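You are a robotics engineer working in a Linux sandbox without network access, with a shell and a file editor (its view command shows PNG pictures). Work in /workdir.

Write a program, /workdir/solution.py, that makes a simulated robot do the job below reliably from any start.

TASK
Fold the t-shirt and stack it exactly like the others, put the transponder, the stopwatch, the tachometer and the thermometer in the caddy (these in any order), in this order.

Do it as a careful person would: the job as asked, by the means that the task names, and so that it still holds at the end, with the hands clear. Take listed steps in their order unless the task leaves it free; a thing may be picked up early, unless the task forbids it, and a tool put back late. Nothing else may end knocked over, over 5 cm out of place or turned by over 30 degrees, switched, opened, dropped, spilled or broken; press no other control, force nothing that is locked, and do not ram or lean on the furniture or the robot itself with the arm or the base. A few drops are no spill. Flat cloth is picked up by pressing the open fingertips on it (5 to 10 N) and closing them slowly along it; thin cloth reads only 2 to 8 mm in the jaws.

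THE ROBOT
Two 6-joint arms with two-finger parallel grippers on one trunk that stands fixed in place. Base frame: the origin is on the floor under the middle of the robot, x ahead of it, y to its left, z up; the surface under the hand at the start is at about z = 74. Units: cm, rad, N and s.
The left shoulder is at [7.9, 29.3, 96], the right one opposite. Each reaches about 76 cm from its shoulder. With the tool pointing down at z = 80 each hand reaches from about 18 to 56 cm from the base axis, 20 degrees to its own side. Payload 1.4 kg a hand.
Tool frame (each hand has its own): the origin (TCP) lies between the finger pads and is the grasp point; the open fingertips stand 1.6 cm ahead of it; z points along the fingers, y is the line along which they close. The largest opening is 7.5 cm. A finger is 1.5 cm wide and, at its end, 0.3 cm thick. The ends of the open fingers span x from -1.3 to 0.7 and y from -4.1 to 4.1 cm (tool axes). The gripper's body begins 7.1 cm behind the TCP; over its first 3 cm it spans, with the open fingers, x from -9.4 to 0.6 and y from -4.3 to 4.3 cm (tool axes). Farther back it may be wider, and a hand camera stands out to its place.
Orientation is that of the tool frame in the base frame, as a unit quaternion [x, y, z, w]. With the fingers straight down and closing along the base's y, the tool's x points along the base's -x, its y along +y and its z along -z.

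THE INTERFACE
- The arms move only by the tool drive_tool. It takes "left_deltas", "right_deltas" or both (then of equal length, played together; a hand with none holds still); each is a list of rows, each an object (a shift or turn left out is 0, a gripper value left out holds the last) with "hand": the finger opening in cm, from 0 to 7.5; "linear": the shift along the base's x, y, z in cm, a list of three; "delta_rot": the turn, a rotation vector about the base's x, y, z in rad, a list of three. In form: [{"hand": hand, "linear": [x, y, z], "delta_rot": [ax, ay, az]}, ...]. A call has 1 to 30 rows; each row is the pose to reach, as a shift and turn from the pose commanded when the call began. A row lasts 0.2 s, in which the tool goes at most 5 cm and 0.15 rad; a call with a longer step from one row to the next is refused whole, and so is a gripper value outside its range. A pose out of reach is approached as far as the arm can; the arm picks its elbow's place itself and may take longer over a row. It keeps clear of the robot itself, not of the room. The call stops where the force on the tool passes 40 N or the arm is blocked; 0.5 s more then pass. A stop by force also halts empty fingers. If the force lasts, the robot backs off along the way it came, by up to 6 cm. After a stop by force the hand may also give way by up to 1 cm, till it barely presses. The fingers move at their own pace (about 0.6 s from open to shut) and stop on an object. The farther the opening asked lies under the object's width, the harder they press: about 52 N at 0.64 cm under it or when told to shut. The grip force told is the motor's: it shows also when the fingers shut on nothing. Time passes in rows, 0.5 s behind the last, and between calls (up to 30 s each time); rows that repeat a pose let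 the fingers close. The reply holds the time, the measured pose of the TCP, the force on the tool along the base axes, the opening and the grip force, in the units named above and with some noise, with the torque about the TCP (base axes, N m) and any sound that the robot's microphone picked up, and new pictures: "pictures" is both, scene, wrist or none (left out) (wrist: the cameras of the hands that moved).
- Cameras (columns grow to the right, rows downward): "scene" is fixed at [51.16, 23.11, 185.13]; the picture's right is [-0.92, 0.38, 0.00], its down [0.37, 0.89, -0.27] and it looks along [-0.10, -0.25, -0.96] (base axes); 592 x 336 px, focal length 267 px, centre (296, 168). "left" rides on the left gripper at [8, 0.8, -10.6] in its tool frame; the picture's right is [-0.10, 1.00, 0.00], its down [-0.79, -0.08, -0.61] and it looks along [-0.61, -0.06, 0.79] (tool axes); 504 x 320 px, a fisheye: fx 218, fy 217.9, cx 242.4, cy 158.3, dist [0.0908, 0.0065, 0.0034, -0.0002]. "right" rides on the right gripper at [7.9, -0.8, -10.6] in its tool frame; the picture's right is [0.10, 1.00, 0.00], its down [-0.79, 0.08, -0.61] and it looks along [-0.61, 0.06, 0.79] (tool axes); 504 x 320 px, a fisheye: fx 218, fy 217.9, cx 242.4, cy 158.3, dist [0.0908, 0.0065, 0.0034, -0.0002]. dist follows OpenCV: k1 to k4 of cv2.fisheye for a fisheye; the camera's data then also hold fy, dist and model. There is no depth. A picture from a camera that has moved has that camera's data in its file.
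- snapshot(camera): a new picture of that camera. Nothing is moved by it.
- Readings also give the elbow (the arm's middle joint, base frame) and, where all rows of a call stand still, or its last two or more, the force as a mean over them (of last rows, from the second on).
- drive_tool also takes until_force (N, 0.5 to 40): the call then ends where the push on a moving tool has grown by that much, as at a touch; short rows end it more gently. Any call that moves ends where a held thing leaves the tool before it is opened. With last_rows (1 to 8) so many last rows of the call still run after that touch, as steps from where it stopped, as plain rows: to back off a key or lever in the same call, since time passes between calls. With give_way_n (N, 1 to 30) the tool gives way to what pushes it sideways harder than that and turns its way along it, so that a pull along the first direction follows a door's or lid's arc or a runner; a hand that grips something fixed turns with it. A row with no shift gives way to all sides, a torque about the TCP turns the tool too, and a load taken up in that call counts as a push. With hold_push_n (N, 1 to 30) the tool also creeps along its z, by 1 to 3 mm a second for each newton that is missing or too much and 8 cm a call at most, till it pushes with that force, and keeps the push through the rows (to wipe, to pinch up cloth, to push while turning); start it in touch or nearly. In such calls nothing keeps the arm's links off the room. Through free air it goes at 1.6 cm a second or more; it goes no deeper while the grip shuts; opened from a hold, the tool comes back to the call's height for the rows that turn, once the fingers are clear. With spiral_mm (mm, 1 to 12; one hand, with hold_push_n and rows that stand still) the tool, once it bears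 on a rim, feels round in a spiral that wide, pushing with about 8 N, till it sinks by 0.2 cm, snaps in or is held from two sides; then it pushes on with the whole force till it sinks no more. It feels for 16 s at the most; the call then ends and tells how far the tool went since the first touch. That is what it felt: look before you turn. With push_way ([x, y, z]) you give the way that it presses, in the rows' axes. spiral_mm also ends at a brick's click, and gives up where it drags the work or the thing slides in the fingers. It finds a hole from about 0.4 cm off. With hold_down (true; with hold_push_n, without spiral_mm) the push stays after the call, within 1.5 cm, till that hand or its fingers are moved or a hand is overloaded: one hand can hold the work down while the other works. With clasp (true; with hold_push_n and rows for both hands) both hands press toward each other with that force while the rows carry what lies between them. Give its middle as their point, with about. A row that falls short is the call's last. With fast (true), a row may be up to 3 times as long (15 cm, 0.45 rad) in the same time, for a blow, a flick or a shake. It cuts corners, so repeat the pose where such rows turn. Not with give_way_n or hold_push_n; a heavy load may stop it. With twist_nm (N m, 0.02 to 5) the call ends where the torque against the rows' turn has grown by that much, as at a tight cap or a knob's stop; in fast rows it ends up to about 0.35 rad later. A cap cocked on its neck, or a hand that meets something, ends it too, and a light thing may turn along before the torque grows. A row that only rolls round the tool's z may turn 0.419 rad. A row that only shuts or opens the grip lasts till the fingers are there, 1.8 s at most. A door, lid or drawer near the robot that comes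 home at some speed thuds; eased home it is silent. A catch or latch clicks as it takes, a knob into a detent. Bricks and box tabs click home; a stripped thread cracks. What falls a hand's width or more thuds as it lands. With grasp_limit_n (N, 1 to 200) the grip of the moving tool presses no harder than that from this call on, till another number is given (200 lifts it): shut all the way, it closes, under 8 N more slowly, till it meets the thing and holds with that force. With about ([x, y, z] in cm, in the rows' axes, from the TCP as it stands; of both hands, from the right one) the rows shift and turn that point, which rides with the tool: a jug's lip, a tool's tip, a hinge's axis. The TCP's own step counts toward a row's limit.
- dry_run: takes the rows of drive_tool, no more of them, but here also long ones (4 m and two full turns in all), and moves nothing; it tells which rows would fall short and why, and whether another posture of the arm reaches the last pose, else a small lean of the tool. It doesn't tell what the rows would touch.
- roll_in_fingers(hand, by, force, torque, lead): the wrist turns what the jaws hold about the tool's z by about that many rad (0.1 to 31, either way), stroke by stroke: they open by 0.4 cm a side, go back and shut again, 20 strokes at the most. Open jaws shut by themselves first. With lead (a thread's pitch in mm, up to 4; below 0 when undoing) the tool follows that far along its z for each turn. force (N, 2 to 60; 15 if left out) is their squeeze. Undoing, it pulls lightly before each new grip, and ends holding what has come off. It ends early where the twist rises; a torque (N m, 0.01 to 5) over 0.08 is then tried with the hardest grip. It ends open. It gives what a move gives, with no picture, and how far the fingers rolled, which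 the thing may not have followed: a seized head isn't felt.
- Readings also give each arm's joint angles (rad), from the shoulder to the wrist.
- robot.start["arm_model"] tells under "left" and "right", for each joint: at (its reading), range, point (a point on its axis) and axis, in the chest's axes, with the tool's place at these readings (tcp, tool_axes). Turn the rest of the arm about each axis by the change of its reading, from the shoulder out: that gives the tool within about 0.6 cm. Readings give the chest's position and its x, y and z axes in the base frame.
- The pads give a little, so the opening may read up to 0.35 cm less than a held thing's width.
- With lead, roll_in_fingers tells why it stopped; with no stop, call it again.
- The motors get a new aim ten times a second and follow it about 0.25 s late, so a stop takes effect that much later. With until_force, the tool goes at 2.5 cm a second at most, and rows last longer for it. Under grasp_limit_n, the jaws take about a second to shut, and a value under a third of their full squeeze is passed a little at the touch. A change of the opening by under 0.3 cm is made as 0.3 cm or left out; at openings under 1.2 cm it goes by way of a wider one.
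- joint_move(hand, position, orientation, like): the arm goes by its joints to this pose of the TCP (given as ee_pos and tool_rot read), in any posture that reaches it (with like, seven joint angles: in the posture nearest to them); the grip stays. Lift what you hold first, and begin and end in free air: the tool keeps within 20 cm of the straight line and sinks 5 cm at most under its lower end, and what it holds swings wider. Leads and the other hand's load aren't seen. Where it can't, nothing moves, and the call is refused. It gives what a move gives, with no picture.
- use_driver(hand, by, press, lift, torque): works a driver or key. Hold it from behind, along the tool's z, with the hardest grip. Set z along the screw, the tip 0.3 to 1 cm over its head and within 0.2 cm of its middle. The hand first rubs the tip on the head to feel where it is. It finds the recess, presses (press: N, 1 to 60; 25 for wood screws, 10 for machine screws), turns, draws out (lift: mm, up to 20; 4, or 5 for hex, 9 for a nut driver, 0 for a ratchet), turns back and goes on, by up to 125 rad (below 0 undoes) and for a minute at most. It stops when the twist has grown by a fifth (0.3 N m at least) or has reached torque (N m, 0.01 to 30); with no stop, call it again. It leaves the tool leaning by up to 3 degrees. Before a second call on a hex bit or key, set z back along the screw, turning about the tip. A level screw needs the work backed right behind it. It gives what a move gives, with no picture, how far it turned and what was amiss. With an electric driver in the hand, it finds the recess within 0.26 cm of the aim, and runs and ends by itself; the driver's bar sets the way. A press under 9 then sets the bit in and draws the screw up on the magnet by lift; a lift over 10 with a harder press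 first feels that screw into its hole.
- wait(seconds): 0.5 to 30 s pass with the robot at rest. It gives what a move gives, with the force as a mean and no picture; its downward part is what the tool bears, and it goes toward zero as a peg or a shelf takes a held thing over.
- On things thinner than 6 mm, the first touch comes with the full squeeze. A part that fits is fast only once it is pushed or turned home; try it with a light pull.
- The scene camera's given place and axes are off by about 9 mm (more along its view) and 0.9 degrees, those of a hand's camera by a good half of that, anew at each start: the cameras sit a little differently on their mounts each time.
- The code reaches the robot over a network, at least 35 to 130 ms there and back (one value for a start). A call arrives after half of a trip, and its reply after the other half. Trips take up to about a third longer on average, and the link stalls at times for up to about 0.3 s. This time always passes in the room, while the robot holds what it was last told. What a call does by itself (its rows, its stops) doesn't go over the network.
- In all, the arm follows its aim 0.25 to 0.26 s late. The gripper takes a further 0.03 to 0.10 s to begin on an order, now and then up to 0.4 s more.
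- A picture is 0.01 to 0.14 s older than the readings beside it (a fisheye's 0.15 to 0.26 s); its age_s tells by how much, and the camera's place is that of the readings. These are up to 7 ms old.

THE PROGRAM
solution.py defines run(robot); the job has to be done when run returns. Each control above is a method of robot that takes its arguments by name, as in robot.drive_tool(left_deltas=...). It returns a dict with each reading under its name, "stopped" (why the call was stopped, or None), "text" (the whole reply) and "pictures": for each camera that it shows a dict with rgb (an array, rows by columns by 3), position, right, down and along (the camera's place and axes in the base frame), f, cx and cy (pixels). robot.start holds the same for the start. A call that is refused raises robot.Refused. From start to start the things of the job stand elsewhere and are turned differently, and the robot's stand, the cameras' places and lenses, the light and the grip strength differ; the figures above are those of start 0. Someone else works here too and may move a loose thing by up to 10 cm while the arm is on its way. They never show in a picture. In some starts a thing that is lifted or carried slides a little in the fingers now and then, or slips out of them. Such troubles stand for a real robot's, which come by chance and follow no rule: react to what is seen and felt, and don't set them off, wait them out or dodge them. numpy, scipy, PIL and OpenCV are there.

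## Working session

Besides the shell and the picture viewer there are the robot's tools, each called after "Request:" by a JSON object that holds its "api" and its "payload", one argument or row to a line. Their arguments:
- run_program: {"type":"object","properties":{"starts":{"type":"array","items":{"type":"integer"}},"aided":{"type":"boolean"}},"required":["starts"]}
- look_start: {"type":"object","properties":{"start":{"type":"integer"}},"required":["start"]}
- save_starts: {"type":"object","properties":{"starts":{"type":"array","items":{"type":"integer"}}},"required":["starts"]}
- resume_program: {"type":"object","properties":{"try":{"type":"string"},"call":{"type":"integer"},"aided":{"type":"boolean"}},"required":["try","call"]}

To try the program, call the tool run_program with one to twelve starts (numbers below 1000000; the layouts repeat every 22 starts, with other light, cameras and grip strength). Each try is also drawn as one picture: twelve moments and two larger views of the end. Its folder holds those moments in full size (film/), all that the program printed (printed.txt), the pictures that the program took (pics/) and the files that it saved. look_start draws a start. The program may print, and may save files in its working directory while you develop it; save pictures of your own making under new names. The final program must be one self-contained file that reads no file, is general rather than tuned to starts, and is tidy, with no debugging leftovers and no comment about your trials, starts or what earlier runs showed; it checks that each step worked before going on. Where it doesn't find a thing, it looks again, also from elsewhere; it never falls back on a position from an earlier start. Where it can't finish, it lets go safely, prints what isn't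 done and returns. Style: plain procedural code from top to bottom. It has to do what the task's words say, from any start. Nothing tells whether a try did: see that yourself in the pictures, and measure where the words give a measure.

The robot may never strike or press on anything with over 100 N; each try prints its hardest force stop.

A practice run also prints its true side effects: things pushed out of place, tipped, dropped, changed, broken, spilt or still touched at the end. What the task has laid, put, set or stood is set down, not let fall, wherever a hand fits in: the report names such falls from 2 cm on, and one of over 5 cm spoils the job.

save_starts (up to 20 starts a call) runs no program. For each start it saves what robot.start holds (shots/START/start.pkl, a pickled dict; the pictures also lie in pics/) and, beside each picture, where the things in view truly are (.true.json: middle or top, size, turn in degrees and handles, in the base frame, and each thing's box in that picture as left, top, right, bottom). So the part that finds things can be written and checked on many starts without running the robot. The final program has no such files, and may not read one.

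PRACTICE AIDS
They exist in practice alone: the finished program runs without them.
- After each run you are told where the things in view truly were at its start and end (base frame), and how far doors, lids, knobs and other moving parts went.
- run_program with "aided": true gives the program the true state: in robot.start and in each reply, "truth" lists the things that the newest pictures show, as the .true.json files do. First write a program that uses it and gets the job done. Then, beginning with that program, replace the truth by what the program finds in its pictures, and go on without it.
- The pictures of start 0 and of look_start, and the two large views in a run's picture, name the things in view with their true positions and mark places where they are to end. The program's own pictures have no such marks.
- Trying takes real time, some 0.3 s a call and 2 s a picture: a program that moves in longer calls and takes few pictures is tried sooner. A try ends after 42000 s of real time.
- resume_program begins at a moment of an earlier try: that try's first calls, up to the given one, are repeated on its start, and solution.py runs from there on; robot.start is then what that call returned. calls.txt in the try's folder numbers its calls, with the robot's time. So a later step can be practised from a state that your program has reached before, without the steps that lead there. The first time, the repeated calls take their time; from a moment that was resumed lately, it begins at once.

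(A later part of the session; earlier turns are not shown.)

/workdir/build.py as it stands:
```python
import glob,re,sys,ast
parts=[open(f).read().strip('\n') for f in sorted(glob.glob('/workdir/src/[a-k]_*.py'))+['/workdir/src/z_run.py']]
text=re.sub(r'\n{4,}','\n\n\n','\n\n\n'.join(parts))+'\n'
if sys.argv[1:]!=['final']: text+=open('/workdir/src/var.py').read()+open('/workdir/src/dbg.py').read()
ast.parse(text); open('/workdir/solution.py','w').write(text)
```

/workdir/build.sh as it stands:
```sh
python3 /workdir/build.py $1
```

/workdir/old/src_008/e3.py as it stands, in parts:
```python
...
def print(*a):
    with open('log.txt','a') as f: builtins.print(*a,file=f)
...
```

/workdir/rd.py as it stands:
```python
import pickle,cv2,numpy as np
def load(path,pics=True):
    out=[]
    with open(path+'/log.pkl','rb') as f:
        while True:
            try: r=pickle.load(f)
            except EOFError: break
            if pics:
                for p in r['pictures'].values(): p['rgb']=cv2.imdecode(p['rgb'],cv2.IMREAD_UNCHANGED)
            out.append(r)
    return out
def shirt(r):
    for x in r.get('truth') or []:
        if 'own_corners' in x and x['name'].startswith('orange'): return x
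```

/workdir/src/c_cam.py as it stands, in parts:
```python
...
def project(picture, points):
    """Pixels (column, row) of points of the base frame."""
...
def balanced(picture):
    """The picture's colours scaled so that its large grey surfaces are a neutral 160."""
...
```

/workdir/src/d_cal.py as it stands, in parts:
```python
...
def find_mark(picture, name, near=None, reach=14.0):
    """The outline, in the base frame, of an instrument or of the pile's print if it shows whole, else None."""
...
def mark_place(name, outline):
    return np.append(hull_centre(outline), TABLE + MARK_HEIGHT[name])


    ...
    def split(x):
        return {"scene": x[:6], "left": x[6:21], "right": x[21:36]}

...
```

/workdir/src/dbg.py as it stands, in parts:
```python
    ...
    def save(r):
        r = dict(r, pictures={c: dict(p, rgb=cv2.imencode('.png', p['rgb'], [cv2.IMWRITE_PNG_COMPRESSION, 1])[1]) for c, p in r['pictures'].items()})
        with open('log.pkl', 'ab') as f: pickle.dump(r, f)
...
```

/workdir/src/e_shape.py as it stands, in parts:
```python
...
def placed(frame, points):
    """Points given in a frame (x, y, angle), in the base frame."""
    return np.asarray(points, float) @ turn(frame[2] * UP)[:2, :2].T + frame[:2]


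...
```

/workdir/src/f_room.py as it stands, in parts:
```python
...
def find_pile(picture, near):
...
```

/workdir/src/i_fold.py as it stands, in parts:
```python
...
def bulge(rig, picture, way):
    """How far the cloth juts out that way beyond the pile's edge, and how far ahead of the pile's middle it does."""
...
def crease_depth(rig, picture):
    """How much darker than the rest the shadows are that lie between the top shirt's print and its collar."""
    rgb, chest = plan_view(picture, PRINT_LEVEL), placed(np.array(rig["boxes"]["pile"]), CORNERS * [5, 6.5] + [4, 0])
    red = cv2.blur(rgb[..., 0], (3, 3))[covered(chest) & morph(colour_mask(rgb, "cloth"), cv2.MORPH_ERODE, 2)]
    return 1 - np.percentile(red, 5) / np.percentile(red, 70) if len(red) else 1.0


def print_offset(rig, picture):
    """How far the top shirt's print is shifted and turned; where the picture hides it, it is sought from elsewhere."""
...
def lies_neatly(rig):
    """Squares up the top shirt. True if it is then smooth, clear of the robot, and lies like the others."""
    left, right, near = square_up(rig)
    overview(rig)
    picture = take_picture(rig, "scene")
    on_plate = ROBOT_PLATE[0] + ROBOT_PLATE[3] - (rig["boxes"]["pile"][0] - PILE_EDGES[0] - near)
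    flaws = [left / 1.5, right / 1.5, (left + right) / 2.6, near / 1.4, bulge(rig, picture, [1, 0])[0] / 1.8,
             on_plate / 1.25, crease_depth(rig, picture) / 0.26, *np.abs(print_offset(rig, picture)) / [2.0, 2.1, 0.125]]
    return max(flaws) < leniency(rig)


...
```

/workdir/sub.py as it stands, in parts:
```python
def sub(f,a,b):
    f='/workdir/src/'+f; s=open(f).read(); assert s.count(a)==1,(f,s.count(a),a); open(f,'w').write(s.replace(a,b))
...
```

```bash
cd /workdir && export OMP_NUM_THREADS=1 && python - <<'E'
from sub import *
sub('src/i_fold.py','''    flaws = [left / 1.5, right / 1.5, (left + right) / 2.6, near / 1.4, bulge(rig, picture, [1, 0])[0] / 1.8,
             on_plate / 1.25, crease_depth(rig, picture) / 0.26, *np.abs(print_offset(rig, picture)) / [2.0, 2.1, 0.125]]
''','''    flaws = [left / 1.5, right / 1.5, (left + right) / 2.6, near / 1.4, bulge(rig, picture, [1, 0])[0] / 1.8,
             on_plate / 1.25, crease_depth(rig, picture) / 0.26]
    flaws.extend(np.abs(print_offset(rig, picture)) / [2.0, 2.1, 0.125])
''')
E
cat sub.py; sh build.sh; cat t6.py | head -60; cat t8.py | head -60; cat fake.py | head -80
```

```text
def sub(f,a,b):
    f='/workdir/src/'+f; s=open(f).read(); assert s.count(a)==1,(f,s.count(a),a); open(f,'w').write(s.replace(a,b))
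def fn(f,name,new):
    import re
    f='/workdir/src/'+f; s=open(f).read(); m=re.search(r'^def '+name+r'\(.*?(?=^\S|\Z)',s,re.S|re.M); assert m,name
    open(f,'w').write(s[:m.start()]+(new.strip('\n')+'\n\n\n' if new else '')+s[m.end():])
import sys,time,os; sys.path.insert(0,'/workdir')
import numpy as np,pickle
from fake import *
from replay import program
ns=program(); globals().update({k:v for k,v in ns.items() if not k.startswith('__')})
ns['JOINT_STIFFNESS']*=1e3
V='-v' in sys.argv
if V: ns['note']=print
ns['peek']=ns['final_look']=lambda *r:True
ns['hanging_length']=lambda p,t:48; ns['find_pile']=lambda *a:None
ns['take_picture']=lambda r,c:r['robot'].start['pictures']['scene']
ns['find_mark']=lambda *a:None; ns['bulge']=lambda rig,p,w:(3.0,np.random.uniform(-8,9))
def poly(fr,P): return covered(placed(fr,np.array(P,float)))
for st in map(int,[a for a in sys.argv[1:] if a!='-v']):
    f,rig=true_rig(ns,st); rng=np.random.default_rng(st+int(os.environ.get('SEED',0))); y=rig['middle']; [rig['boxes'].pop(n) for n in SLOTS if rig['boxes'][n][1]<y+30]; ns['variant'](st)
    rig['lays left']=12; P=rig['boxes']['pile']; rig['boxes']['basket']=(P[0]+31.5,P[1]+1,0,15.5,12,84.5)
    S=dict(mask=np.linalg.norm(PLAN-[44,y],axis=2)<11,white=np.zeros(PLAN.shape[:2],bool),k=0,seq=[])
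    print('--',st,'middle',round(y,1),'pile',np.array(P[:3]))
    def sm(rig,p,h=0):
        if rig['shut on cloth']:
            h=list(rig['shut on cloth'])[0]; return poly(np.array([47,y,0]),[[-6,-14*SIGN[h]],[6,-14*SIGN[h]],[6,20*SIGN[h]],[-6,20*SIGN[h]]]),None
        return S['mask'],S['white']
    def put(fr,up,shape=SHIRT): S.update(fr=fr,up=up,mask=poly(fr,shape),white=poly(fr,placed([0,31,0.1],CORNERS*[6,2.5]))&bool(up))
    def ou(rig,h):
        if os.environ.get('OPEN'): open_up(rig,h)
        else: let_go(rig,{h:0})
        a=rng.choice([np.pi/2,-np.pi/2])+rng.uniform(-.2,.2); put(np.r_[[44,y]-placed([0,0,a],[0,23]),a],rng.integers(2),DOUBLED[1] if a>0 else SHIRT); S['seq'].append(f"{a:.1f}")
    def la(rig,lay):
        t=f.r['t']; ok=lay_anew(rig,lay); S['seq'].append(f"{lay['name']}{'*'*int(lay['over'])}({f.r['t']-t:.0f})")
        if not ok: print('   NO LAY',S['fr']); return False
        put(np.array([66,y+2,np.pi/2]) if lay['name']=='top' else np.array([24,y-2,-np.pi/2]) if lay['name']=='hem' else rig['place'],bool(S['up'])!=lay['over'],np.clip(SHIRT,[-9.8,0],[9.8,99]) if lay['name']=='fold' else SHIRT); return True
    def ln(rig):
        square_up(rig); print_offset(rig,ns['take_picture'](rig,0)); S['k']+=1; return S['k']>1-st%2 or not os.environ.get('OPEN')
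    ns.update(shirt_mask=sm,open_up=ou,lay_anew=la,lies_neatly=ln)
    t=time.time()
    try: ns['fold_shirt'](rig)
    except GivenUp as e: print('   GIVEN UP',e)
    print('   sim',f.r['t'],'cpu',round(time.time()-t,1),*S['seq'])
import sys,time; sys.path.insert(0,'/workdir')
from fake import *
from replay import program
ns=program(); globals().update({k:v for k,v in ns.items() if not k.startswith('__')})
ns['take_picture']=lambda r,c:None; ns['find_caddy']=lambda p:None; ns['locate_instruments']=lambda r,p:set(SLOTS)
def ni(rig,n,*a):
    if a: S['n']=n[0]; print(' ',n[0][:3],f"l{np.degrees(np.arccos(-a[2][2])):.0f}s{(np.degrees(a[3])+90)%180-90:.0f}t{a[4]}",end='')
ns['look_closely']=lambda r,n:0.0
def ti(rig,n):
    p=plan_grip(rig,n); S['n']=n; print(' ',n[:3],p and f"l{np.degrees(np.arccos(-p[1][2,2])):.0f}s{(np.degrees(wrapped(yaw_of(p[1])-rig['boxes'][n][2]))+90)%180-90:.0f}t{p[2]}",end=''); return take_instrument(rig,n)
ns['take_instrument']=ti; ns['opening']=lambda r,s:2.7; S={}
def sd(rig,ax,p,yaw):
    set_down(rig,ax,p,yaw); rig['boxes'][S['n']]=(*p[:2],yaw,*rig['boxes'][S['n']][3:])
    if p[2]<74.5: print('->',p[:2].round(),end='')
    return True
ns['set_down']=sd
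for st in range(22):
    f,rig=true_rig(ns,st); f.rig=dict(boxes={k:rig['boxes'][k] for k in('plate','bound')})
    for n in SLOTS: b=rig['boxes'][n]; rig['boxes'][n]=(*b[:2],b[2]+np.pi/2*(n=='transponder'),*HALF_SIZE[n],76)
    print(st,end=''); t=time.time(); make_room(rig); print(' |',end=''); fill_caddy(rig); print(' sim',f.r['t'],round(time.time()-t))
# kinematic stand-in for the robot: checks step limits, reach and clearances of a program's rows
import pickle,json,numpy as np,traceback
from scipy.spatial.transform import Rotation
class Refused(Exception): pass
class Fake:
    Refused=Refused
    def __init__(s,ns,start=0):
        s.ns=ns; s.start=pickle.load(open(f'/workdir/shots/{start}/start.pkl','rb'))
        s.start['truth']=json.load(open(f'/workdir/shots/{start}/pics/000_scene.true.json'))['things']; s.r=dict(s.start); s.rig=None; s.rows=[]
    def drive_tool(s,**k):
        ns=s.ns; r=dict(s.r,text='',pictures={},stopped=None); tr={}
        who='/'.join(f.name for f in traceback.extract_stack()[:-1] if f.filename=='sol' and f.name not in('drive','fold_shirt','spread_shirt'))
        worst=(0,)
        for side in ('left','right'):
            p=np.array(r[side+'_ee_pos']); R=Rotation.from_quat(r[side+'_tool_rot']); a=(p,R); tr[side]=[(p,R.as_matrix())]
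            for row in k.get(side+'_deltas',[]):
                b=(p+row['linear'],Rotation.from_rotvec(row['delta_rot'])*R); f=3 if k.get('fast') else 1
                assert np.linalg.norm(b[0]-a[0])<=5*f and (b[1]*a[1].inv()).magnitude()<=.15*f,'step '+who
                m=ns['joints_for'](side,b[0],b[1].as_matrix())
                if m[1]<worst[0]: worst=(round(m[1],2),side,b[0],m[0].round(2).tolist())
                a=b; tr[side].append((b[0],b[1].as_matrix()))
                if 'hand' in row: r[side+'_finger_gap']=max(row['hand'],0.3)
            r[side+'_ee_pos']=a[0].tolist(); r[side+'_tool_rot']=a[1].as_quat().tolist()
        if worst[0]<0: print('   REACH',*worst,who)
        n=max(len(v) for v in tr.values()); r['t']=round(r['t']+0.2*n+0.4,1)
        B=[{x:ns['arm_balls'](x,v[min(i,len(v)-1)]) for x,v in tr.items()} for i in range(n)]
        g=min(ns['arm_gaps'](b).min() for b in B)
        if g<2.3: print('   GAP',round(g,1),who,[round(ns['arm_gaps'](b).min()) for b in B])
        if s.rig:
            g=min((ns['room_gaps']([bx],b[x]).min(),nm,x) for b in B for x in b if x+'_deltas' in k for nm,bx in s.rig['boxes'].items())
            if g[0]<-1: print('   ROOM',round(g[0],1),*g[1:],who)
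        s.rows.append((who,tr)); s.r=r; return r
    def snapshot(s,camera): return dict(s.r,pictures={camera:s.start['pictures'][camera]})
    def dry_run(s,**k): return dict(text='every row is in reach')
    def wait(s,seconds): return s.r
def true_rig(ns,st):
    from replay import new_rig
    f=Fake(ns,st); rig=new_rig(ns,f); f.rig=rig; T={}
    for k in (st,st+22,st-22):
        try:
            for c in ('scene','left','right'):
                for x in json.load(open(f'/workdir/shots/{k}/pics/000_{c}.true.json'))['things']: T.setdefault(x['name'],x)
        except FileNotFoundError: pass
    for n,x in T.items():
        if 'foot_top_z' in x:
            n={'folded club t-shirt':'pile'}.get(n,'basket' if 'basket' in n else n)
            rig['boxes'][n]=(*x['centre'][:2],np.radians(x['yaw']+90),x['size'][1]/2,x['size'][0]/2,x['foot_top_z'][1])
    B=rig['boxes']; outermost=max(ns['placed'](np.array(b),ns['CORNERS']*b[3:5])[:,1].max() for n,b in B.items() if n not in('plate','bound'))
    B['bound']=(50,max(outermost,B['caddy'][1]+17)+20,0,60,20,200)
    rig['middle']=(B['pile'][1]+10.3+B['caddy'][1]-8)/2
    return f,rigTraceback (most recent call last):
  File "<stdin>", line 2, in <module>
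  File "/workdir/sub.py", line 2, in sub
    f='/workdir/src/'+f; s=open(f).read(); assert s.count(a)==1,(f,s.count(a),a); open(f,'w').write(s.replace(a,b))
                           ~~~~^^^
FileNotFoundError: [Errno 2] No such file or directory: '/workdir/src/src/i_fold.py'
```

```bash
cd /workdir && export OMP_NUM_THREADS=1 && python - <<'E'
from sub import *
sub('i_fold.py','''    flaws = [left / 1.5, right / 1.5, (left + right) / 2.6, near / 1.4, bulge(rig, picture, [1, 0])[0] / 1.8,
             on_plate / 1.25, crease_depth(rig, picture) / 0.26, *np.abs(print_offset(rig, picture)) / [2.0, 2.1, 0.125]]
''','''    flaws = [left / 1.5, right / 1.5, (left + right) / 2.6, near / 1.4, bulge(rig, picture, [1, 0])[0] / 1.8,
             on_plate / 1.25, crease_depth(rig, picture) / 0.26]
    flaws.extend(np.abs(print_offset(rig, picture)) / [2.0, 2.1, 0.125])
''')
E
sh build.sh; (timeout 500 python t6.py 0 1 2 3 4 5 > /tmp/t6a.txt 2>&1 &) ; OPEN=1 timeout 500 python t6.py 0 1 13 16 > /tmp/t6b.txt 2>&1; sleep 5; cat /tmp/t6a.txt; echo; cat /tmp/t6b.txt
```

```text
-- 0 middle 3.1 pile [ 30.4 -32.9   0.1]
   sim 162.0 cpu 3.5 -1.7 side(15) fold(13)
-- 1 middle -2.8 pile [ 28.9 -39.5   0. ]
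   sim 207.8 cpu 5.5 1.8 hem*(14) side(15) side*(12) fold(12)
-- 2 middle 0.7 pile [ 29.7 -37.7  -0. ]
   sim 184.2 cpu 4.6 -1.7 top*(13) side(15) fold(13)
-- 3 middle 5.6 pile [ 30.1 -32.8   0. ]
   sim 185.0 cpu 4.8 -1.7 top*(13) side(15) fold(13)
-- 4 middle -4.4 pile [ 30.1 -42.8   0. ]
   sim 161.6 cpu 3.6 -1.6 side(14) fold(13)
-- 5 middle 6.0 pile [ 37.8 -32.    0.1]
   sim 166.2 cpu 3.6 -1.4 side(15) fold(12)

-- 0 middle 3.1 pile [ 30.4 -32.9   0.1]
   sim 420.6 cpu 9.1 -1.7 side(15) fold(13) 1.4 hem*(14) side(14) fold(13)
-- 1 middle -2.8 pile [ 28.9 -39.5   0. ]
   sim 244.8 cpu 6.2 1.8 hem*(14) side(15) side*(12) fold(12)
-- 13 middle -3.1 pile [ 30.  -40.2   0.1]
   sim 195.8 cpu 4.0 -1.4 side(15) fold(12)
-- 16 middle 6.9 pile [ 29.4 -30.2   0.1]
   sim 419.2 cpu 8.8 -1.6 side(14) fold(12) -1.6 top*(13) side(14) fold(12)
```

```bash
cd /workdir && mkdir -p old/028 && cp src/*.py old/028/ && sh build.sh final && cp solution.py old/028/solution_final.py && awk 'length>120{print FILENAME": "FNR": "length}' solution.py; python -c "import ast;ast.parse(open('solution.py').read())"; python -m pyflakes solution.py 2>&1 | head; grep -n "note(\|open(\|pickle\|truth" solution.py | head
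```

```text
python3.13: No module named pyflakes
```

Request:
{"api": "run_program", "payload": {
  "starts": [92,93,94,95,96,97,98,99,100,101,102,103]
}}

```text
start 92: the program ran to its end; ended at 1044 s after 620 calls; force stops 0; side effects: none; picture: runs/028_start92/film.png
truly, at the start (base frame, cm): orange club t-shirt middle [44.0, -4.7, 77.7], its own corners (two of the hem, then the upper outer ends) [[45.2, -11.5, 74.2], [42.2, -7.1, 74.2], [43.0, 6.3, 74.1], [50.3, -6.1, 74.5]], the middle of its top edge [44.7, -1.3, 79.8], 16% lying open; transponder middle [64.3, 21.9, 74.8], turned -147.0 degrees; race caddy top [28.2, 31.7, 74.4], turned -90.0 degrees; stopwatch middle [55.1, 39.6, 74.8], turned -80.0 degrees; tachometer middle [42.2, 31.2, 74.9], turned -6.0 degrees; thermometer middle [48.8, 25.7, 74.9], turned -32.0 degrees; caddy middle [28.2, 31.7, 75.7], turned -90.0 degrees; folded club t-shirt middle [30.1, -42.8, 77.1], turned -89.0 degrees; folded club t-shirt middle [29.9, -43.6, 75.0], turned -91.0 degrees
truly, at the end (base frame, cm): orange club t-shirt middle [30.1, -41.5, 79.8], its own corners (two of the hem, then the upper outer ends) [[40.0, -38.9, 79.2], [36.4, -51.3, 78.5], [35.3, -41.2, 81.5], [35.5, -40.8, 79.0]], the middle of its top edge [41.4, -39.3, 78.5], 26% lying open; transponder middle [31.9, 27.5, 75.2], turned -90.0 degrees; race caddy top [28.3, 31.7, 74.4], turned -90.0 degrees; stopwatch middle [25.6, 28.2, 75.2], turned 11.0 degrees; tachometer middle [25.2, 34.5, 75.3], turned -1.0 degrees; thermometer middle [31.4, 34.2, 75.3], turned 0.0 degrees; caddy middle [28.3, 31.7, 75.7], turned -90.0 degrees; folded club t-shirt middle [30.1, -42.8, 77.1], turned -89.0 degrees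; folded club t-shirt middle [29.9, -43.6, 75.0], turned -91.0 degrees
truly, parts that move: bit case lid turns from 0 (shut) to 180 (open) degrees: 180 at the start, 180 to 180 on the way, 180 at the end

start 93: the program ran to its end; ended at 405 s after 307 calls; force stops 0; side effects: none; picture: runs/028_start93/film.png
truly, at the start (base frame, cm): orange club t-shirt middle [47.0, 7.7, 77.7], its own corners (two of the hem, then the upper outer ends) [[45.8, 14.5, 74.2], [48.8, 10.0, 74.2], [48.0, -3.3, 74.1], [40.7, 9.1, 74.5]], the middle of its top edge [46.3, 4.3, 79.8], 17% lying open; transponder middle [46.2, 33.2, 74.8], turned -71.0 degrees; race caddy top [33.2, 41.7, 74.4], turned -90.0 degrees; stopwatch middle [59.9, 41.8, 74.8], turned 97.0 degrees; tachometer middle [47.4, 55.3, 74.9], turned 98.0 degrees; thermometer middle [57.7, 32.3, 74.9], turned -62.0 degrees; caddy middle [33.2, 41.7, 75.7], turned -90.0 degrees; folded club t-shirt middle [37.8, -32.0, 77.1], turned -87.0 degrees; folded club t-shirt middle [37.7, -32.6, 75.0], turned -90.0 degrees
truly, at the end (base frame, cm): orange club t-shirt middle [36.6, -32.5, 79.8], its own corners (two of the hem, then the upper outer ends) [[46.4, -29.4, 78.4], [45.5, -38.3, 79.5], [43.2, -32.3, 79.4], [40.8, -34.3, 78.6]], the middle of its top edge [48.1, -32.0, 78.3], 27% lying open; transponder middle [36.5, 37.8, 75.2], turned 91.0 degrees; race caddy top [33.4, 41.7, 74.4], turned -90.0 degrees; stopwatch middle [30.0, 37.7, 75.2], turned 178.0 degrees; tachometer middle [29.8, 44.6, 75.3], turned 1.0 degrees; thermometer middle [36.3, 44.7, 75.3], turned 1.0 degrees; folded club t-shirt middle [37.8, -32.0, 77.1], turned -87.0 degrees; folded club t-shirt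 middle [37.7, -32.6, 75.0], turned -90.0 degrees; caddy middle [33.4, 41.7, 75.7], turned -90.0 degrees
truly, parts that move: bit case lid turns from 0 (shut) to 180 (open) degrees: 180 at the start, 180 to 180 on the way, 180 at the end

start 94: the program ran to its end; ended at 654 s after 528 calls; force stops 0; side effects: none; picture: runs/028_start94/film.png
truly, at the start (base frame, cm): orange club t-shirt middle [44.0, 0.3, 77.7], its own corners (two of the hem, then the upper outer ends) [[45.2, -6.5, 74.2], [42.2, -2.1, 74.2], [43.0, 11.3, 74.1], [50.3, -1.1, 74.5]], the middle of its top edge [44.7, 3.7, 79.8], 16% lying open; transponder middle [43.4, 28.9, 74.8], turned 20.0 degrees; race caddy top [28.2, 36.7, 74.4], turned -90.0 degrees; stopwatch middle [53.9, 34.3, 74.8], turned 107.0 degrees; tachometer middle [62.2, 32.8, 74.9], turned -78.0 degrees; thermometer middle [51.7, 26.2, 74.9], turned 130.0 degrees; caddy middle [28.2, 36.7, 75.7], turned -90.0 degrees; folded club t-shirt middle [32.0, -37.2, 77.1], turned -94.0 degrees; folded club t-shirt middle [31.7, -38.4, 75.0], turned -96.0 degrees
truly, at the end (base frame, cm): orange club t-shirt middle [31.9, -36.5, 80.0], its own corners (two of the hem, then the upper outer ends) [[40.9, -34.7, 78.8], [38.3, -45.1, 78.8], [37.6, -38.3, 79.8], [35.7, -36.5, 80.3]], the middle of its top edge [44.4, -38.5, 77.6], 28% lying open; transponder middle [31.4, 33.3, 75.2], turned 89.0 degrees; race caddy top [28.2, 36.9, 74.4], turned -91.0 degrees; stopwatch middle [25.2, 33.9, 75.2], turned 180.0 degrees; tachometer middle [24.6, 40.8, 75.3], turned 0.0 degrees; thermometer middle [31.7, 38.7, 75.3], turned 180.0 degrees; folded club t-shirt middle [32.0, -37.2, 77.1], turned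 -94.0 degrees; folded club t-shirt middle [31.7, -38.4, 75.0], turned -96.0 degrees; caddy middle [28.2, 36.9, 75.7], turned -91.0 degrees
truly, parts that move: bit case lid turns from 0 (shut) to 180 (open) degrees: 180 at the start, 180 to 180 on the way, 180 at the end

start 95: the program ran to its end; ended at 419 s after 312 calls; force stops 0; side effects: none; picture: runs/028_start95/film.png
truly, at the start (base frame, cm): orange club t-shirt middle [44.0, 5.3, 77.7], its own corners (two of the hem, then the upper outer ends) [[45.2, -1.5, 74.2], [42.2, 3.0, 74.2], [43.0, 16.3, 74.1], [50.3, 3.9, 74.5]], the middle of its top edge [44.7, 8.7, 79.8], 16% lying open; transponder middle [41.6, 33.4, 74.8], turned -40.0 degrees; race caddy top [28.2, 41.7, 74.4], turned -90.0 degrees; stopwatch middle [50.6, 48.0, 74.8], turned 93.0 degrees; tachometer middle [49.7, 37.9, 74.9], turned -80.0 degrees; thermometer middle [53.9, 29.7, 74.9], turned 82.0 degrees; caddy middle [28.2, 41.7, 75.7], turned -90.0 degrees; folded club t-shirt middle [30.0, -32.2, 77.1], turned -88.0 degrees; folded club t-shirt middle [29.7, -33.0, 75.0], turned -91.0 degrees
truly, at the end (base frame, cm): orange club t-shirt middle [29.1, -32.1, 79.7], its own corners (two of the hem, then the upper outer ends) [[39.3, -28.9, 79.5], [37.7, -37.8, 78.7], [37.0, -31.9, 78.4], [33.5, -34.2, 80.0]], the middle of its top edge [41.7, -30.9, 78.2], 28% lying open; transponder middle [31.7, 38.3, 75.2], turned 91.0 degrees; race caddy top [28.2, 41.7, 74.4], turned -90.0 degrees; stopwatch middle [25.7, 38.4, 75.2], turned 175.0 degrees; tachometer middle [25.1, 45.1, 75.3], turned 0.0 degrees; thermometer middle [31.4, 44.5, 75.3], turned -179.0 degrees; folded club t-shirt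 middle [30.0, -32.2, 77.1], turned -88.0 degrees; folded club t-shirt middle [29.7, -33.0, 75.0], turned -91.0 degrees; caddy middle [28.2, 41.7, 75.7], turned -90.0 degrees
truly, parts that move: bit case lid turns from 0 (shut) to 180 (open) degrees: 180 at the start, 180 to 180 on the way, 180 at the end

start 96: the program ran to its end; ended at 1090 s after 704 calls; force stops 0; side effects: none; picture: runs/028_start96/film.png
truly, at the start (base frame, cm): orange club t-shirt middle [42.0, -2.3, 77.7], its own corners (two of the hem, then the upper outer ends) [[40.8, 4.5, 74.2], [43.8, 0.0, 74.2], [43.0, -13.3, 74.1], [35.7, -0.9, 74.5]], the middle of its top edge [41.3, -5.7, 79.8], 17% lying open; transponder middle [53.3, 21.9, 74.8], turned 101.0 degrees; race caddy top [28.2, 31.7, 74.4], turned -90.0 degrees; stopwatch middle [47.3, 41.0, 74.8], turned -34.0 degrees; tachometer middle [47.1, 32.0, 74.9], turned 1.0 degrees; thermometer middle [62.6, 22.6, 74.9], turned 158.0 degrees; caddy middle [28.2, 31.7, 75.7], turned -90.0 degrees; folded club t-shirt middle [29.0, -42.2, 77.1], turned -88.0 degrees
truly, at the end (base frame, cm): orange club t-shirt middle [29.4, -42.3, 79.8], its own corners (two of the hem, then the upper outer ends) [[39.3, -36.1, 78.7], [37.9, -53.0, 78.0], [34.6, -42.6, 81.0], [34.4, -44.0, 78.9]], the middle of its top edge [40.9, -41.3, 78.1], 26% lying open; transponder middle [31.2, 27.6, 75.2], turned -93.0 degrees; race caddy top [28.2, 31.9, 74.4], turned -90.0 degrees; stopwatch middle [24.9, 28.9, 75.2], turned -19.0 degrees; tachometer middle [24.8, 35.2, 75.3], turned 0.0 degrees; thermometer middle [31.0, 35.1, 75.3], turned 178.0 degrees; caddy middle [28.2, 31.9, 75.7], turned -90.0 degrees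; folded club t-shirt middle [29.0, -42.2, 77.1], turned -88.0 degrees; folded club t-shirt middle [28.8, -43.0, 75.0], turned -91.0 degrees
truly, parts that move: bit case lid turns from 0 (shut) to 180 (open) degrees: 180 at the start, 180 to 180 on the way, 180 at the end

start 97: the program ran to its end; ended at 748 s after 526 calls; force stops 0; side effects: none; picture: runs/028_start97/film.png
truly, at the start (base frame, cm): orange club t-shirt middle [42.0, 7.7, 77.7], its own corners (two of the hem, then the upper outer ends) [[40.8, 14.5, 74.2], [43.8, 10.0, 74.2], [43.0, -3.3, 74.1], [35.7, 9.1, 74.5]], the middle of its top edge [41.3, 4.3, 79.8], 17% lying open; transponder middle [47.8, 36.0, 74.8], turned -71.0 degrees; race caddy top [28.2, 41.7, 74.4], turned -90.0 degrees; stopwatch middle [43.4, 45.5, 74.8], turned -99.0 degrees; tachometer middle [43.7, 53.5, 74.9], turned -145.0 degrees; thermometer middle [61.8, 34.0, 74.9], turned 114.0 degrees; caddy middle [28.2, 41.7, 75.7], turned -90.0 degrees; folded club t-shirt middle [31.1, -33.0, 77.1], turned -91.0 degrees; folded club t-shirt middle [30.8, -33.9, 75.0], turned -93.0 degrees
truly, at the end (base frame, cm): orange club t-shirt middle [30.0, -33.0, 79.8], its own corners (two of the hem, then the upper outer ends) [[39.8, -29.7, 79.2], [39.3, -38.0, 78.7], [37.3, -30.4, 80.8], [33.8, -30.8, 78.6]], the middle of its top edge [42.5, -34.2, 78.3], 26% lying open; transponder middle [31.9, 37.8, 75.2], turned 91.0 degrees; race caddy top [28.2, 41.7, 74.4], turned -90.0 degrees; stopwatch middle [25.4, 38.4, 75.2], turned -19.0 degrees; tachometer middle [24.9, 45.0, 75.3], turned 0.0 degrees; thermometer middle [31.4, 43.5, 75.3], turned -179.0 degrees; folded club t-shirt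 middle [31.1, -33.0, 77.1], turned -91.0 degrees; folded club t-shirt middle [30.8, -33.9, 75.0], turned -93.0 degrees; caddy middle [28.2, 41.7, 75.7], turned -90.0 degrees
truly, parts that move: bit case lid turns from 0 (shut) to 180 (open) degrees: 180 at the start, 180 to 180 on the way, 180 at the end

start 98: the program ran to its end; ended at 579 s after 422 calls; force stops 0; side effects: none; picture: runs/028_start98/film.png
truly, at the start (base frame, cm): orange club t-shirt middle [43.9, 12.5, 77.5], its own corners (two of the hem, then the upper outer ends) [[35.8, 12.9, 74.2], [43.4, 14.8, 74.1], [45.6, 2.7, 74.1], [37.8, 19.8, 74.3]], the middle of its top edge [53.0, 7.2, 74.1], 17% lying open; transponder middle [43.1, 40.7, 74.8], turned -5.0 degrees; race caddy top [28.2, 46.7, 74.4], turned -90.0 degrees; stopwatch middle [44.0, 50.7, 74.8], turned -44.0 degrees; tachometer middle [66.4, 47.5, 74.9], turned 44.0 degrees; thermometer middle [52.1, 35.9, 74.9], turned -164.0 degrees; caddy middle [28.2, 46.7, 75.7], turned -90.0 degrees; folded club t-shirt middle [30.6, -21.0, 77.1], turned -87.0 degrees; folded club t-shirt middle [30.6, -21.6, 75.0], turned -89.0 degrees
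truly, at the end (base frame, cm): orange club t-shirt middle [29.9, -21.5, 80.0], its own corners (two of the hem, then the upper outer ends) [[38.7, -14.4, 80.0], [33.8, -26.5, 78.3], [39.4, -25.8, 78.2], [37.0, -20.8, 80.8]], the middle of its top edge [42.6, -21.1, 78.3], 28% lying open; transponder middle [32.4, 42.1, 75.2], turned 90.0 degrees; race caddy top [28.6, 46.7, 74.4], turned -90.0 degrees; stopwatch middle [26.2, 43.1, 75.2], turned 1.0 degrees; tachometer middle [25.3, 49.7, 75.3], turned -180.0 degrees; thermometer middle [32.0, 48.9, 75.3], turned 0.0 degrees; folded club t-shirt middle [30.6, -21.0, 77.1], turned -87.0 degrees; folded club t-shirt middle [30.6, -21.6, 75.0], turned -89.0 degrees; caddy middle [28.6, 46.7, 75.7], turned -90.0 degrees
truly, parts that move: bit case lid turns from 0 (shut) to 180 (open) degrees: 180 at the start, 180 to 180 on the way, 180 at the end

start 99: the program ran to its end; ended at 760 s after 510 calls; force stops 0; side effects: none; picture: runs/028_start99/film.png
truly, at the start (base frame, cm): orange club t-shirt middle [42.1, -4.5, 77.5], its own corners (two of the hem, then the upper outer ends) [[50.2, -5.0, 74.2], [42.6, -6.8, 74.1], [40.4, 5.3, 74.1], [48.2, -11.8, 74.3]], the middle of its top edge [33.0, 0.8, 74.1], 17% lying open; transponder middle [51.3, 22.0, 74.8], turned 65.0 degrees; race caddy top [28.2, 31.7, 74.4], turned -90.0 degrees; stopwatch middle [69.4, 28.4, 74.8], turned 88.0 degrees; tachometer middle [43.7, 43.1, 74.9], turned 36.0 degrees; thermometer middle [59.5, 22.5, 74.9], turned -110.0 degrees; caddy middle [28.2, 31.7, 75.7], turned -90.0 degrees; folded club t-shirt middle [29.7, -39.5, 77.1], turned -91.0 degrees; folded club t-shirt middle [29.5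, -40.5, 75.0], turned -94.0 degrees
truly, at the end (base frame, cm): orange club t-shirt middle [30.2, -39.1, 79.8], its own corners (two of the hem, then the upper outer ends) [[40.5, -35.5, 79.0], [38.0, -50.0, 78.0], [36.6, -40.0, 80.3], [33.9, -38.9, 79.2]], the middle of its top edge [42.0, -37.6, 77.9], 28% lying open; transponder middle [31.9, 28.0, 75.2], turned 94.0 degrees; race caddy top [28.2, 31.7, 74.4], turned -90.0 degrees; stopwatch middle [25.6, 28.4, 75.2], turned 178.0 degrees; tachometer middle [25.2, 34.9, 75.3], turned -179.0 degrees; thermometer middle [31.4, 34.9, 75.3], turned 4.0 degrees; caddy middle [28.2, 31.7, 75.7], turned -90.0 degrees; folded club t-shirt middle [29.7, -39.5, 77.1], turned -91.0 degrees; folded club t-shirt middle [29.5, -40.5, 75.0], turned -94.0 degrees
truly, parts that move: bit case lid turns from 0 (shut) to 180 (open) degrees: 180 at the start, 180 to 180 on the way, 180 at the end

start 100: the program ran to its end; ended at 1728 s after 1117 calls; force stops 1, the hardest at 40 N; side effects: none; picture: runs/028_start100/film.png
truly, at the start (base frame, cm): orange club t-shirt middle [42.0, 2.7, 77.7], its own corners (two of the hem, then the upper outer ends) [[40.8, 9.5, 74.2], [43.8, 5.0, 74.2], [43.0, -8.3, 74.1], [35.7, 4.1, 74.5]], the middle of its top edge [41.3, -0.7, 79.8], 17% lying open; transponder middle [45.9, 30.0, 74.8], turned -88.0 degrees; race caddy top [28.2, 36.7, 74.4], turned -90.0 degrees; stopwatch middle [44.7, 37.9, 74.8], turned 149.0 degrees; tachometer middle [66.9, 32.7, 74.9], turned -13.0 degrees; thermometer middle [53.4, 23.9, 74.9], turned -122.0 degrees; caddy middle [28.2, 36.7, 75.7], turned -90.0 degrees; folded club t-shirt middle [30.1, -34.0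, 77.1], turned -85.0 degrees; folded club t-shirt middle [30.3, -34.5, 75.0], turned -88.0 degrees
truly, at the end (base frame, cm): orange club t-shirt middle [29.5, -34.1, 79.9], its own corners (two of the hem, then the upper outer ends) [[39.1, -28.0, 79.2], [37.2, -39.1, 79.4], [36.3, -35.0, 78.9], [33.8, -35.0, 78.9]], the middle of its top edge [41.8, -31.3, 77.8], 28% lying open; transponder middle [31.4, 35.3, 75.2], turned 89.0 degrees; race caddy top [28.3, 37.5, 74.4], turned -91.0 degrees; stopwatch middle [25.4, 35.0, 75.2], turned -180.0 degrees; tachometer middle [25.3, 41.8, 75.3], turned 0.0 degrees; thermometer middle [31.3, 41.8, 75.3], turned 0.0 degrees; folded club t-shirt middle [29.9, -34.6, 77.1], turned -86.0 degrees; folded club t-shirt middle [30.3, -34.6, 75.0], turned -88.0 degrees; caddy middle [28.3, 37.5, 75.7], turned -91.0 degrees
truly, parts that move: bit case lid turns from 0 (shut) to 180 (open) degrees: 180 at the start, 180 to 180 on the way, 180 at the end

start 101: the program ran to its end; ended at 466 s after 371 calls; force stops 0; side effects: none; picture: runs/028_start101/film.png
truly, at the start (base frame, cm): orange club t-shirt middle [42.1, -4.5, 77.5], its own corners (two of the hem, then the upper outer ends) [[50.2, -5.0, 74.2], [42.6, -6.8, 74.1], [40.4, 5.3, 74.1], [48.2, -11.8, 74.3]], the middle of its top edge [33.0, 0.8, 74.1], 17% lying open; transponder middle [41.9, 23.9, 74.8], turned -97.0 degrees; race caddy top [28.2, 31.7, 74.4], turned -90.0 degrees; stopwatch middle [52.1, 37.2, 74.8], turned -30.0 degrees; tachometer middle [65.7, 27.5, 74.9], turned -84.0 degrees; thermometer middle [48.0, 23.3, 74.9], turned -143.0 degrees; caddy middle [28.2, 31.7, 75.7], turned -90.0 degrees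; folded club t-shirt middle [30.0, -40.2, 77.1], turned -87.0 degrees; folded club t-shirt middle [30.0, -40.8, 75.0], turned -89.0 degrees
truly, at the end (base frame, cm): orange club t-shirt middle [29.1, -39.4, 79.8], its own corners (two of the hem, then the upper outer ends) [[39.4, -30.3, 78.6], [36.5, -47.4, 78.8], [36.5, -40.3, 78.5], [33.5, -41.7, 78.8]], the middle of its top edge [41.5, -36.9, 78.3], 27% lying open; transponder middle [31.0, 28.2, 75.2], turned 88.0 degrees; race caddy top [28.2, 31.7, 74.4], turned -90.0 degrees; stopwatch middle [25.0, 28.0, 75.2], turned -1.0 degrees; tachometer middle [25.1, 35.1, 75.3], turned -2.0 degrees; thermometer middle [31.0, 35.1, 75.3], turned -4.0 degrees; caddy middle [28.2, 31.7, 75.7], turned -90.0 degrees; folded club t-shirt middle [30.0, -40.2, 77.1], turned -87.0 degrees; folded club t-shirt middle [30.0, -40.8, 75.0], turned -89.0 degrees
truly, parts that move: bit case lid turns from 0 (shut) to 180 (open) degrees: 180 at the start, 180 to 180 on the way, 180 at the end

start 102: the program ran to its end; ended at 1782 s after 1233 calls; force stops 1, the hardest at 42 N; side effects: none; picture: runs/028_start102/film.png
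truly, at the start (base frame, cm): orange club t-shirt middle [42.0, -2.3, 77.7], its own corners (two of the hem, then the upper outer ends) [[40.8, 4.5, 74.2], [43.8, 0.0, 74.2], [43.0, -13.3, 74.1], [35.7, -0.9, 74.5]], the middle of its top edge [41.3, -5.7, 79.8], 17% lying open; transponder middle [56.2, 19.4, 74.8], turned -24.0 degrees; race caddy top [28.2, 31.7, 74.4], turned -90.0 degrees; stopwatch middle [47.8, 42.8, 74.8], turned 82.0 degrees; tachometer middle [51.5, 33.6, 74.9], turned -3.0 degrees; thermometer middle [61.8, 23.6, 74.9], turned 178.0 degrees; caddy middle [28.2, 31.7, 75.7], turned -90.0 degrees
truly, at the end (base frame, cm): orange club t-shirt middle [28.6, -41.5, 80.0], its own corners (two of the hem, then the upper outer ends) [[37.4, -35.6, 79.7], [39.1, -46.9, 78.3], [32.8, -39.6, 81.6], [31.8, -41.2, 79.0]], the middle of its top edge [39.4, -39.6, 78.7], 25% lying open; transponder middle [31.9, 28.8, 75.2], turned 89.0 degrees; race caddy top [28.2, 31.2, 74.4], turned -91.0 degrees; stopwatch middle [24.4, 27.9, 75.2], turned -164.0 degrees; tachometer middle [24.2, 34.8, 75.3], turned -2.0 degrees; thermometer middle [28.6, 33.9, 75.3], turned 179.0 degrees; caddy middle [28.2, 31.2, 75.7], turned -91.0 degrees; folded club t-shirt middle [30.1, -42.8, 77.1], turned -89.0 degrees; folded club t-shirt middle [29.9, -43.6, 75.0], turned -91.0 degrees
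truly, parts that move: bit case lid turns from 0 (shut) to 180 (open) degrees: 180 at the start, 180 to 180 on the way, 180 at the end

start 103: the program ran to its end; ended at 633 s after 425 calls; force stops 0; side effects: none; picture: runs/028_start103/film.png
truly, at the start (base frame, cm): orange club t-shirt middle [42.0, 2.7, 77.7], its own corners (two of the hem, then the upper outer ends) [[40.8, 9.5, 74.2], [43.8, 5.0, 74.2], [43.0, -8.3, 74.1], [35.7, 4.1, 74.5]], the middle of its top edge [41.3, -0.7, 79.8], 17% lying open; transponder middle [42.2, 29.0, 74.8], turned -161.0 degrees; race caddy top [28.2, 36.7, 74.4], turned -90.0 degrees; stopwatch middle [47.4, 44.8, 74.8], turned -168.0 degrees; tachometer middle [57.9, 39.3, 74.9], turned -87.0 degrees; thermometer middle [49.7, 28.8, 74.9], turned -40.0 degrees; caddy middle [28.2, 36.7, 75.7], turned -90.0 degrees; folded club t-shirt middle [30.1, -37.8, 77.1], turned -89.0 degrees; folded club t-shirt middle [29.9, -38.6, 75.0], turned -91.0 degrees
truly, at the end (base frame, cm): orange club t-shirt middle [29.3, -37.7, 79.6], its own corners (two of the hem, then the upper outer ends) [[41.1, -34.4, 78.9], [38.2, -48.7, 79.3], [34.7, -38.5, 80.2], [33.7, -40.3, 78.8]], the middle of its top edge [41.4, -36.5, 78.8], 29% lying open; transponder middle [31.0, 32.5, 75.2], turned -92.0 degrees; race caddy top [28.2, 36.7, 74.4], turned -90.0 degrees; stopwatch middle [24.5, 33.3, 75.2], turned -171.0 degrees; tachometer middle [24.2, 40.8, 75.3], turned -2.0 degrees; thermometer middle [31.0, 39.3, 75.3], turned -3.0 degrees; folded club t-shirt middle [30.1, -37.8, 77.1], turned -89.0 degrees; caddy middle [28.2, 36.7, 75.7], turned -90.0 degrees; folded club t-shirt middle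 [29.9, -38.6, 75.0], turned -91.0 degrees
truly, parts that move: bit case lid turns from 0 (shut) to 180 (open) degrees: 180 at the start, 180 to 180 on the way, 180 at the end
```

```bash
cd /workdir && for s in 92 93 94 95 96 97 98 99 100 101 102 103; do echo "== $s: $(cat runs/028_start$s/printed.txt | head -5)"; done; ls runs/028_start92 runs/028_start92/film; ls runs/028_start92/pics | tail -30; tail -5 runs/028_start92/calls.txt
```

```text
== 92: 
== 93: 
== 94: 
== 95: 
== 96: 
== 97: 
== 98: 
== 99: 
== 100: 
== 101: 
== 102: 
== 103: 
runs/028_start92:
calls.txt
film
film.png
pics
printed.txt
solution.py

runs/028_start92/film:
00_0s.png
01_56s.png
02_127s.png
03_247s.png
04_395s.png
05_484s.png
06_602s.png
07_717s.png
08_849s.png
09_933s.png
10_989s.png
11_1044s.png
508_scene.json
508_scene.png
521_scene.json
521_scene.png
536_scene.json
536_scene.png
559_right.json
559_right.png
564_right.json
564_right.png
567_scene.json
567_scene.png
570_scene.json
570_scene.png
575_left.json
575_left.png
592_scene.json
592_scene.png
596_left.json
596_left.png
613_scene.json
613_scene.png
617_left.json
617_left.png
634_scene.json
634_scene.png
638_left.json
638_left.png
655_scene.json
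655_scene.png
616 1038.8 s dry_run
617 1042.3 s drive_tool
618 1042.5 s snapshot
619 1043.0 s dry_run
620 1043.8 s drive_tool
```

View /workdir/runs/028_start92/film.png

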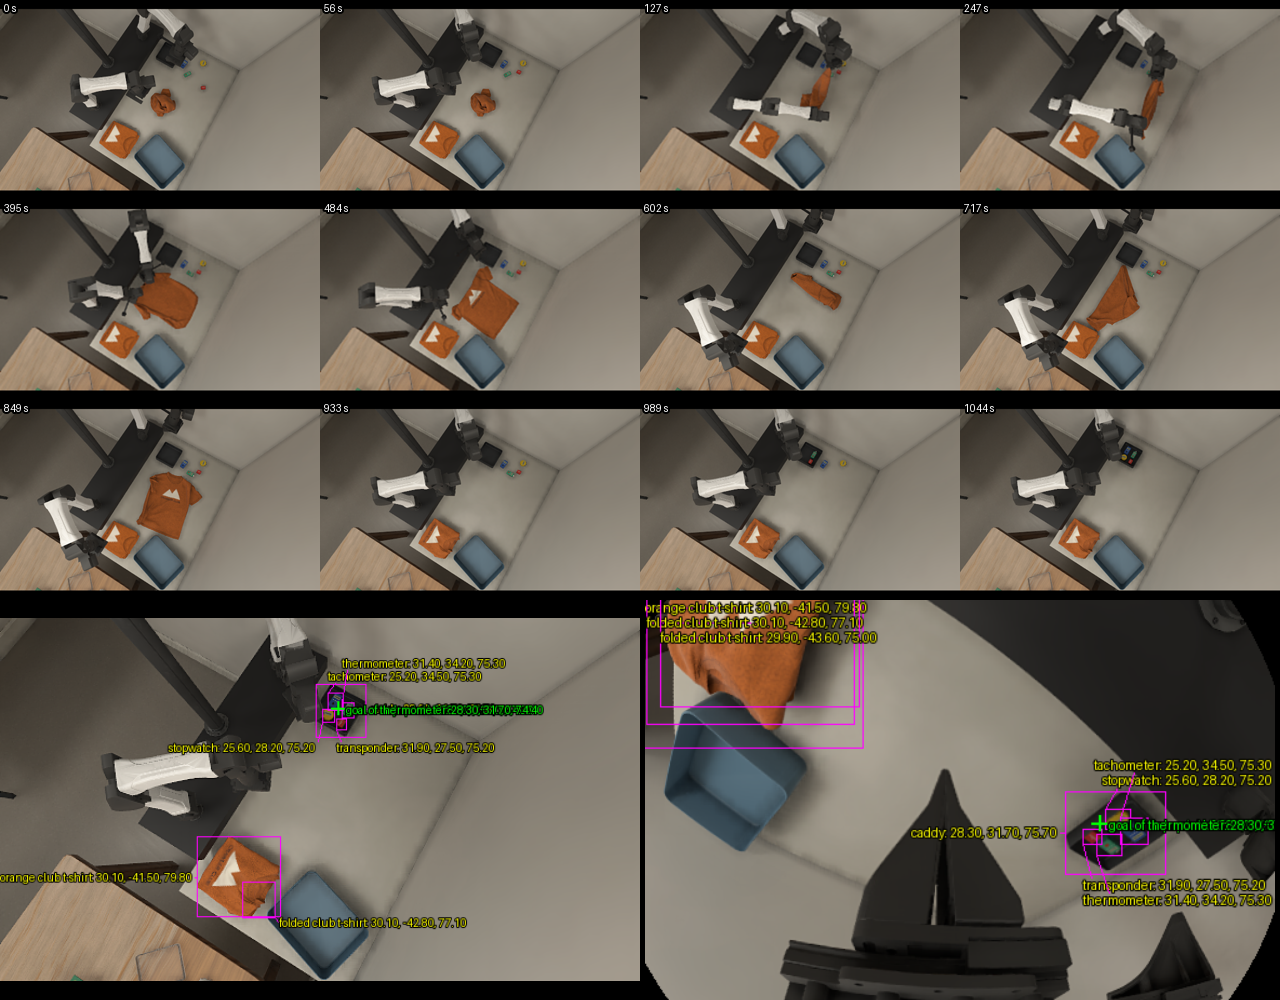

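```bash
cd /workdir && export OMP_NUM_THREADS=1 && cat > fin.py <<'E'
# close views of the final pile of final-build runs
import sys,glob,json,os,re,numpy as np,cv2
from PIL import Image
ns={}; exec(open('/workdir/old/028/solution_final.py').read(),ns)
def load(f):
    d=json.load(open(f[:-4]+'.json')); p={k:(np.array(v,float) if isinstance(v,list) else v) for k,v in d.items()}
    p['rgb']=np.array(Image.open(f).convert('RGB')); return p
if __name__=='__main__':
    f=sorted(glob.glob('/workdir/runs/028_start92/pics/*_right.png'),key=lambda f:int(os.path.basename(f).split('_')[0]))[-1]
    print(open(f[:-4]+'.json').read()[:900])
    print(Image.open('/workdir/runs/028_start92/film/11_1044s.png').size)
E
python fin.py; cat res.py | head -40; cat summ.py | head -30; ls v | tail -20
```

```text
{"position": [21.97, -54.38, 106.04], "right": [-0.1077, 0.9924, 0.0582], "down": [0.9023, 0.073, 0.4249], "along": [0.4175, 0.0983, -0.9033], "f": 218.0, "cx": 242.4, "cy": 158.3, "fy": 217.9, "dist": [0.0908, 0.0065, 0.0034, -0.0002], "model": "fisheye", "age_s": 0.212}
(640, 400)
# res.py try n 'python settings': builds solution.py for a resume from the snapshot n of that try
import sys,os,base64,pickle
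from rd import *
os.system('sh build.sh')
r=load('runs/'+sys.argv[1],False)[int(sys.argv[2])]
open('solution.py','a').write(f"\nRIG={base64.b64encode(pickle.dumps(r['rig'])).decode()!r}\n{sys.argv[3]}\n"); print('own call',r['call'],r['who'])
import sys,re
# compact flow of a run's log
run=sys.argv[1]
for s in sys.argv[2:]:
    out=[]
    for l in open(f'runs/{run}_start{s}/log.txt'):
        l=l.strip()
        if l.startswith('#'):
            n=l.split()[0]; who=l.split()[3]
            if '!!' in l and 'caddy' not in who: out.append(f"{n}!{'/'.join(who.split('/')[-2:])}:"+re.sub(r"; the commanded.*|\(the readings.*|out of reach, approached as far as the arm can|\(1 is at the shoulder\)|[\[\]']","",l.split('!!')[1])[:70])
            last=n
            if 'caddy' not in who and 'overview' not in who: t=l.split()[1:3]
        elif l.startswith('LOOK'): out.append(f"|{last}")
        elif l.startswith('MATCH'): w=l.split(); out.append(f"a{float(w[3][:-1])%6.283:.1f} A{float(w[7]):.0f}{'U' if w[-1]=='True' else ''}")
        elif l.startswith('LENGTH'): out.append('L%.0f'%float(l.split()[1]))
        elif l.startswith('RELAY'): out.append(l.split()[1].upper()+'*'*l.endswith('True'))
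        elif l.startswith('FLAT'): w=re.findall(r'[\d.]+',l); float(w[0])<60 and out.append('f'+','.join(f'{float(x):.0f}' for x in w))
        elif l.startswith(('STRIP','STACK')): out.append(l.split()[0])
        elif l.startswith(('JUTS','PRINT','REFUSED')): out.append(l[:40])
        elif l.startswith('END'): out.append(l[:9])
    print(s,':',' '.join(out),*t)
st_027_81.pkl
st_027_82.pkl
st_027_83.pkl
st_027_84.pkl
st_027_85.pkl
st_027_86.pkl
st_027_88.pkl
st_027_90.pkl
st_027_91.pkl
t.png
t6_0.txt
t6_11.txt
t6_12.txt
t6_17.txt
t6_6.txt
t8.txt
w.png
y6.pkl
y7.pkl
z.png
```

```bash
cd /workdir && export OMP_NUM_THREADS=1 && cat > fin.py <<'E'
# close views of the final pile of final-build runs: fin.py run starts...
import sys,glob,json,os,re,numpy as np,cv2
from PIL import Image
ns={}; exec(open('/workdir/old/028/solution_final.py').read(),ns); globals().update({k:v for k,v in ns.items() if not k.startswith('__')})
def num(f): return int(os.path.basename(f).split('_')[0])
def load(f):
    d=json.load(open(f[:-4]+'.json')); p={k:(np.array(v,float) if isinstance(v,list) else v) for k,v in d.items()}
    p['rgb']=np.array(Image.open(f).convert('RGB')); return p
def ortho(p,fr,z,S=9,H=18):
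    g=np.stack(np.meshgrid(np.arange(H,-H,-1/S),np.arange(H,-H,-1/S),indexing='ij'),-1)
    P=placed(fr,g.reshape(-1,2)).reshape(g.shape); px=project(p,np.dstack([P,np.full(P.shape[:2],z)])).astype(np.float32)
    im=np.clip(cv2.remap(balanced(p),px[...,0],px[...,1],cv2.INTER_CUBIC),0,255).astype(np.uint8)
    for e,c in((0,(0,255,0)),(1.5,(0,160,255))):
        a=[int((H-10.75-e)*S),int((H-12.2-e)*S)]; b=[int((H+10.75+e)*S),int((H+12.2+e)*S)]
        cv2.rectangle(im,a,b,c,1)
    return im
if __name__=='__main__':
    run=sys.argv[1]; rows=[]
    for s in sys.argv[2:]:
        F=sorted(glob.glob(f'/workdir/runs/{run}_start{s}/pics/*.png'),key=num)
        sc=[f for f in F if f.endswith('_scene.png')]; R=[f for f in F if f.endswith('_right.png')]
        p0=load(sc[1]); o=find_mark(p0,'print'); box=find_pile(p0,mark_place('print',o)+[5.3,0,0]); fr=np.array(box[:3])
        ims=[ortho(p0,fr,78.1),ortho(load(sc[-1]),fr,80.0)]+[cv2.resize(load(f)['rgb'][:,40:464],(430,324)) for f in R[-2:]]
        row=np.hstack(ims); cv2.putText(row,s,(5,22),0,0.8,(255,255,255),2); rows.append(row)
    Image.fromarray(np.vstack(rows)).save('/workdir/v/fin_%s_%s.png'%(run,sys.argv[2]))
E
python fin.py 028 92 93 94 95; python fin.py 028 96 97 98 99; python fin.py 028 100 101 102 103; ls v/fin*
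```

```text
v/fin_028_92.png
v/fin_028_96.pngTraceback (most recent call last):
  File "/workdir/fin.py", line 22, in <module>
    p0=load(sc[1]); o=find_mark(p0,'print'); box=find_pile(p0,mark_place('print',o)+[5.3,0,0]); fr=np.array(box[:3])
                                                              ~~~~~~~~~~^^^^^^^^^^^
  File "<string>", line 561, in mark_place
  File "<string>", line 515, in hull_centre
cv2.error: OpenCV(4.12.0) /io/opencv/modules/imgproc/src/convhull.cpp:143: error: (-215:Assertion failed) total >= 0 && (depth == CV_32F || depth == CV_32S) in function 'convexHull'
```

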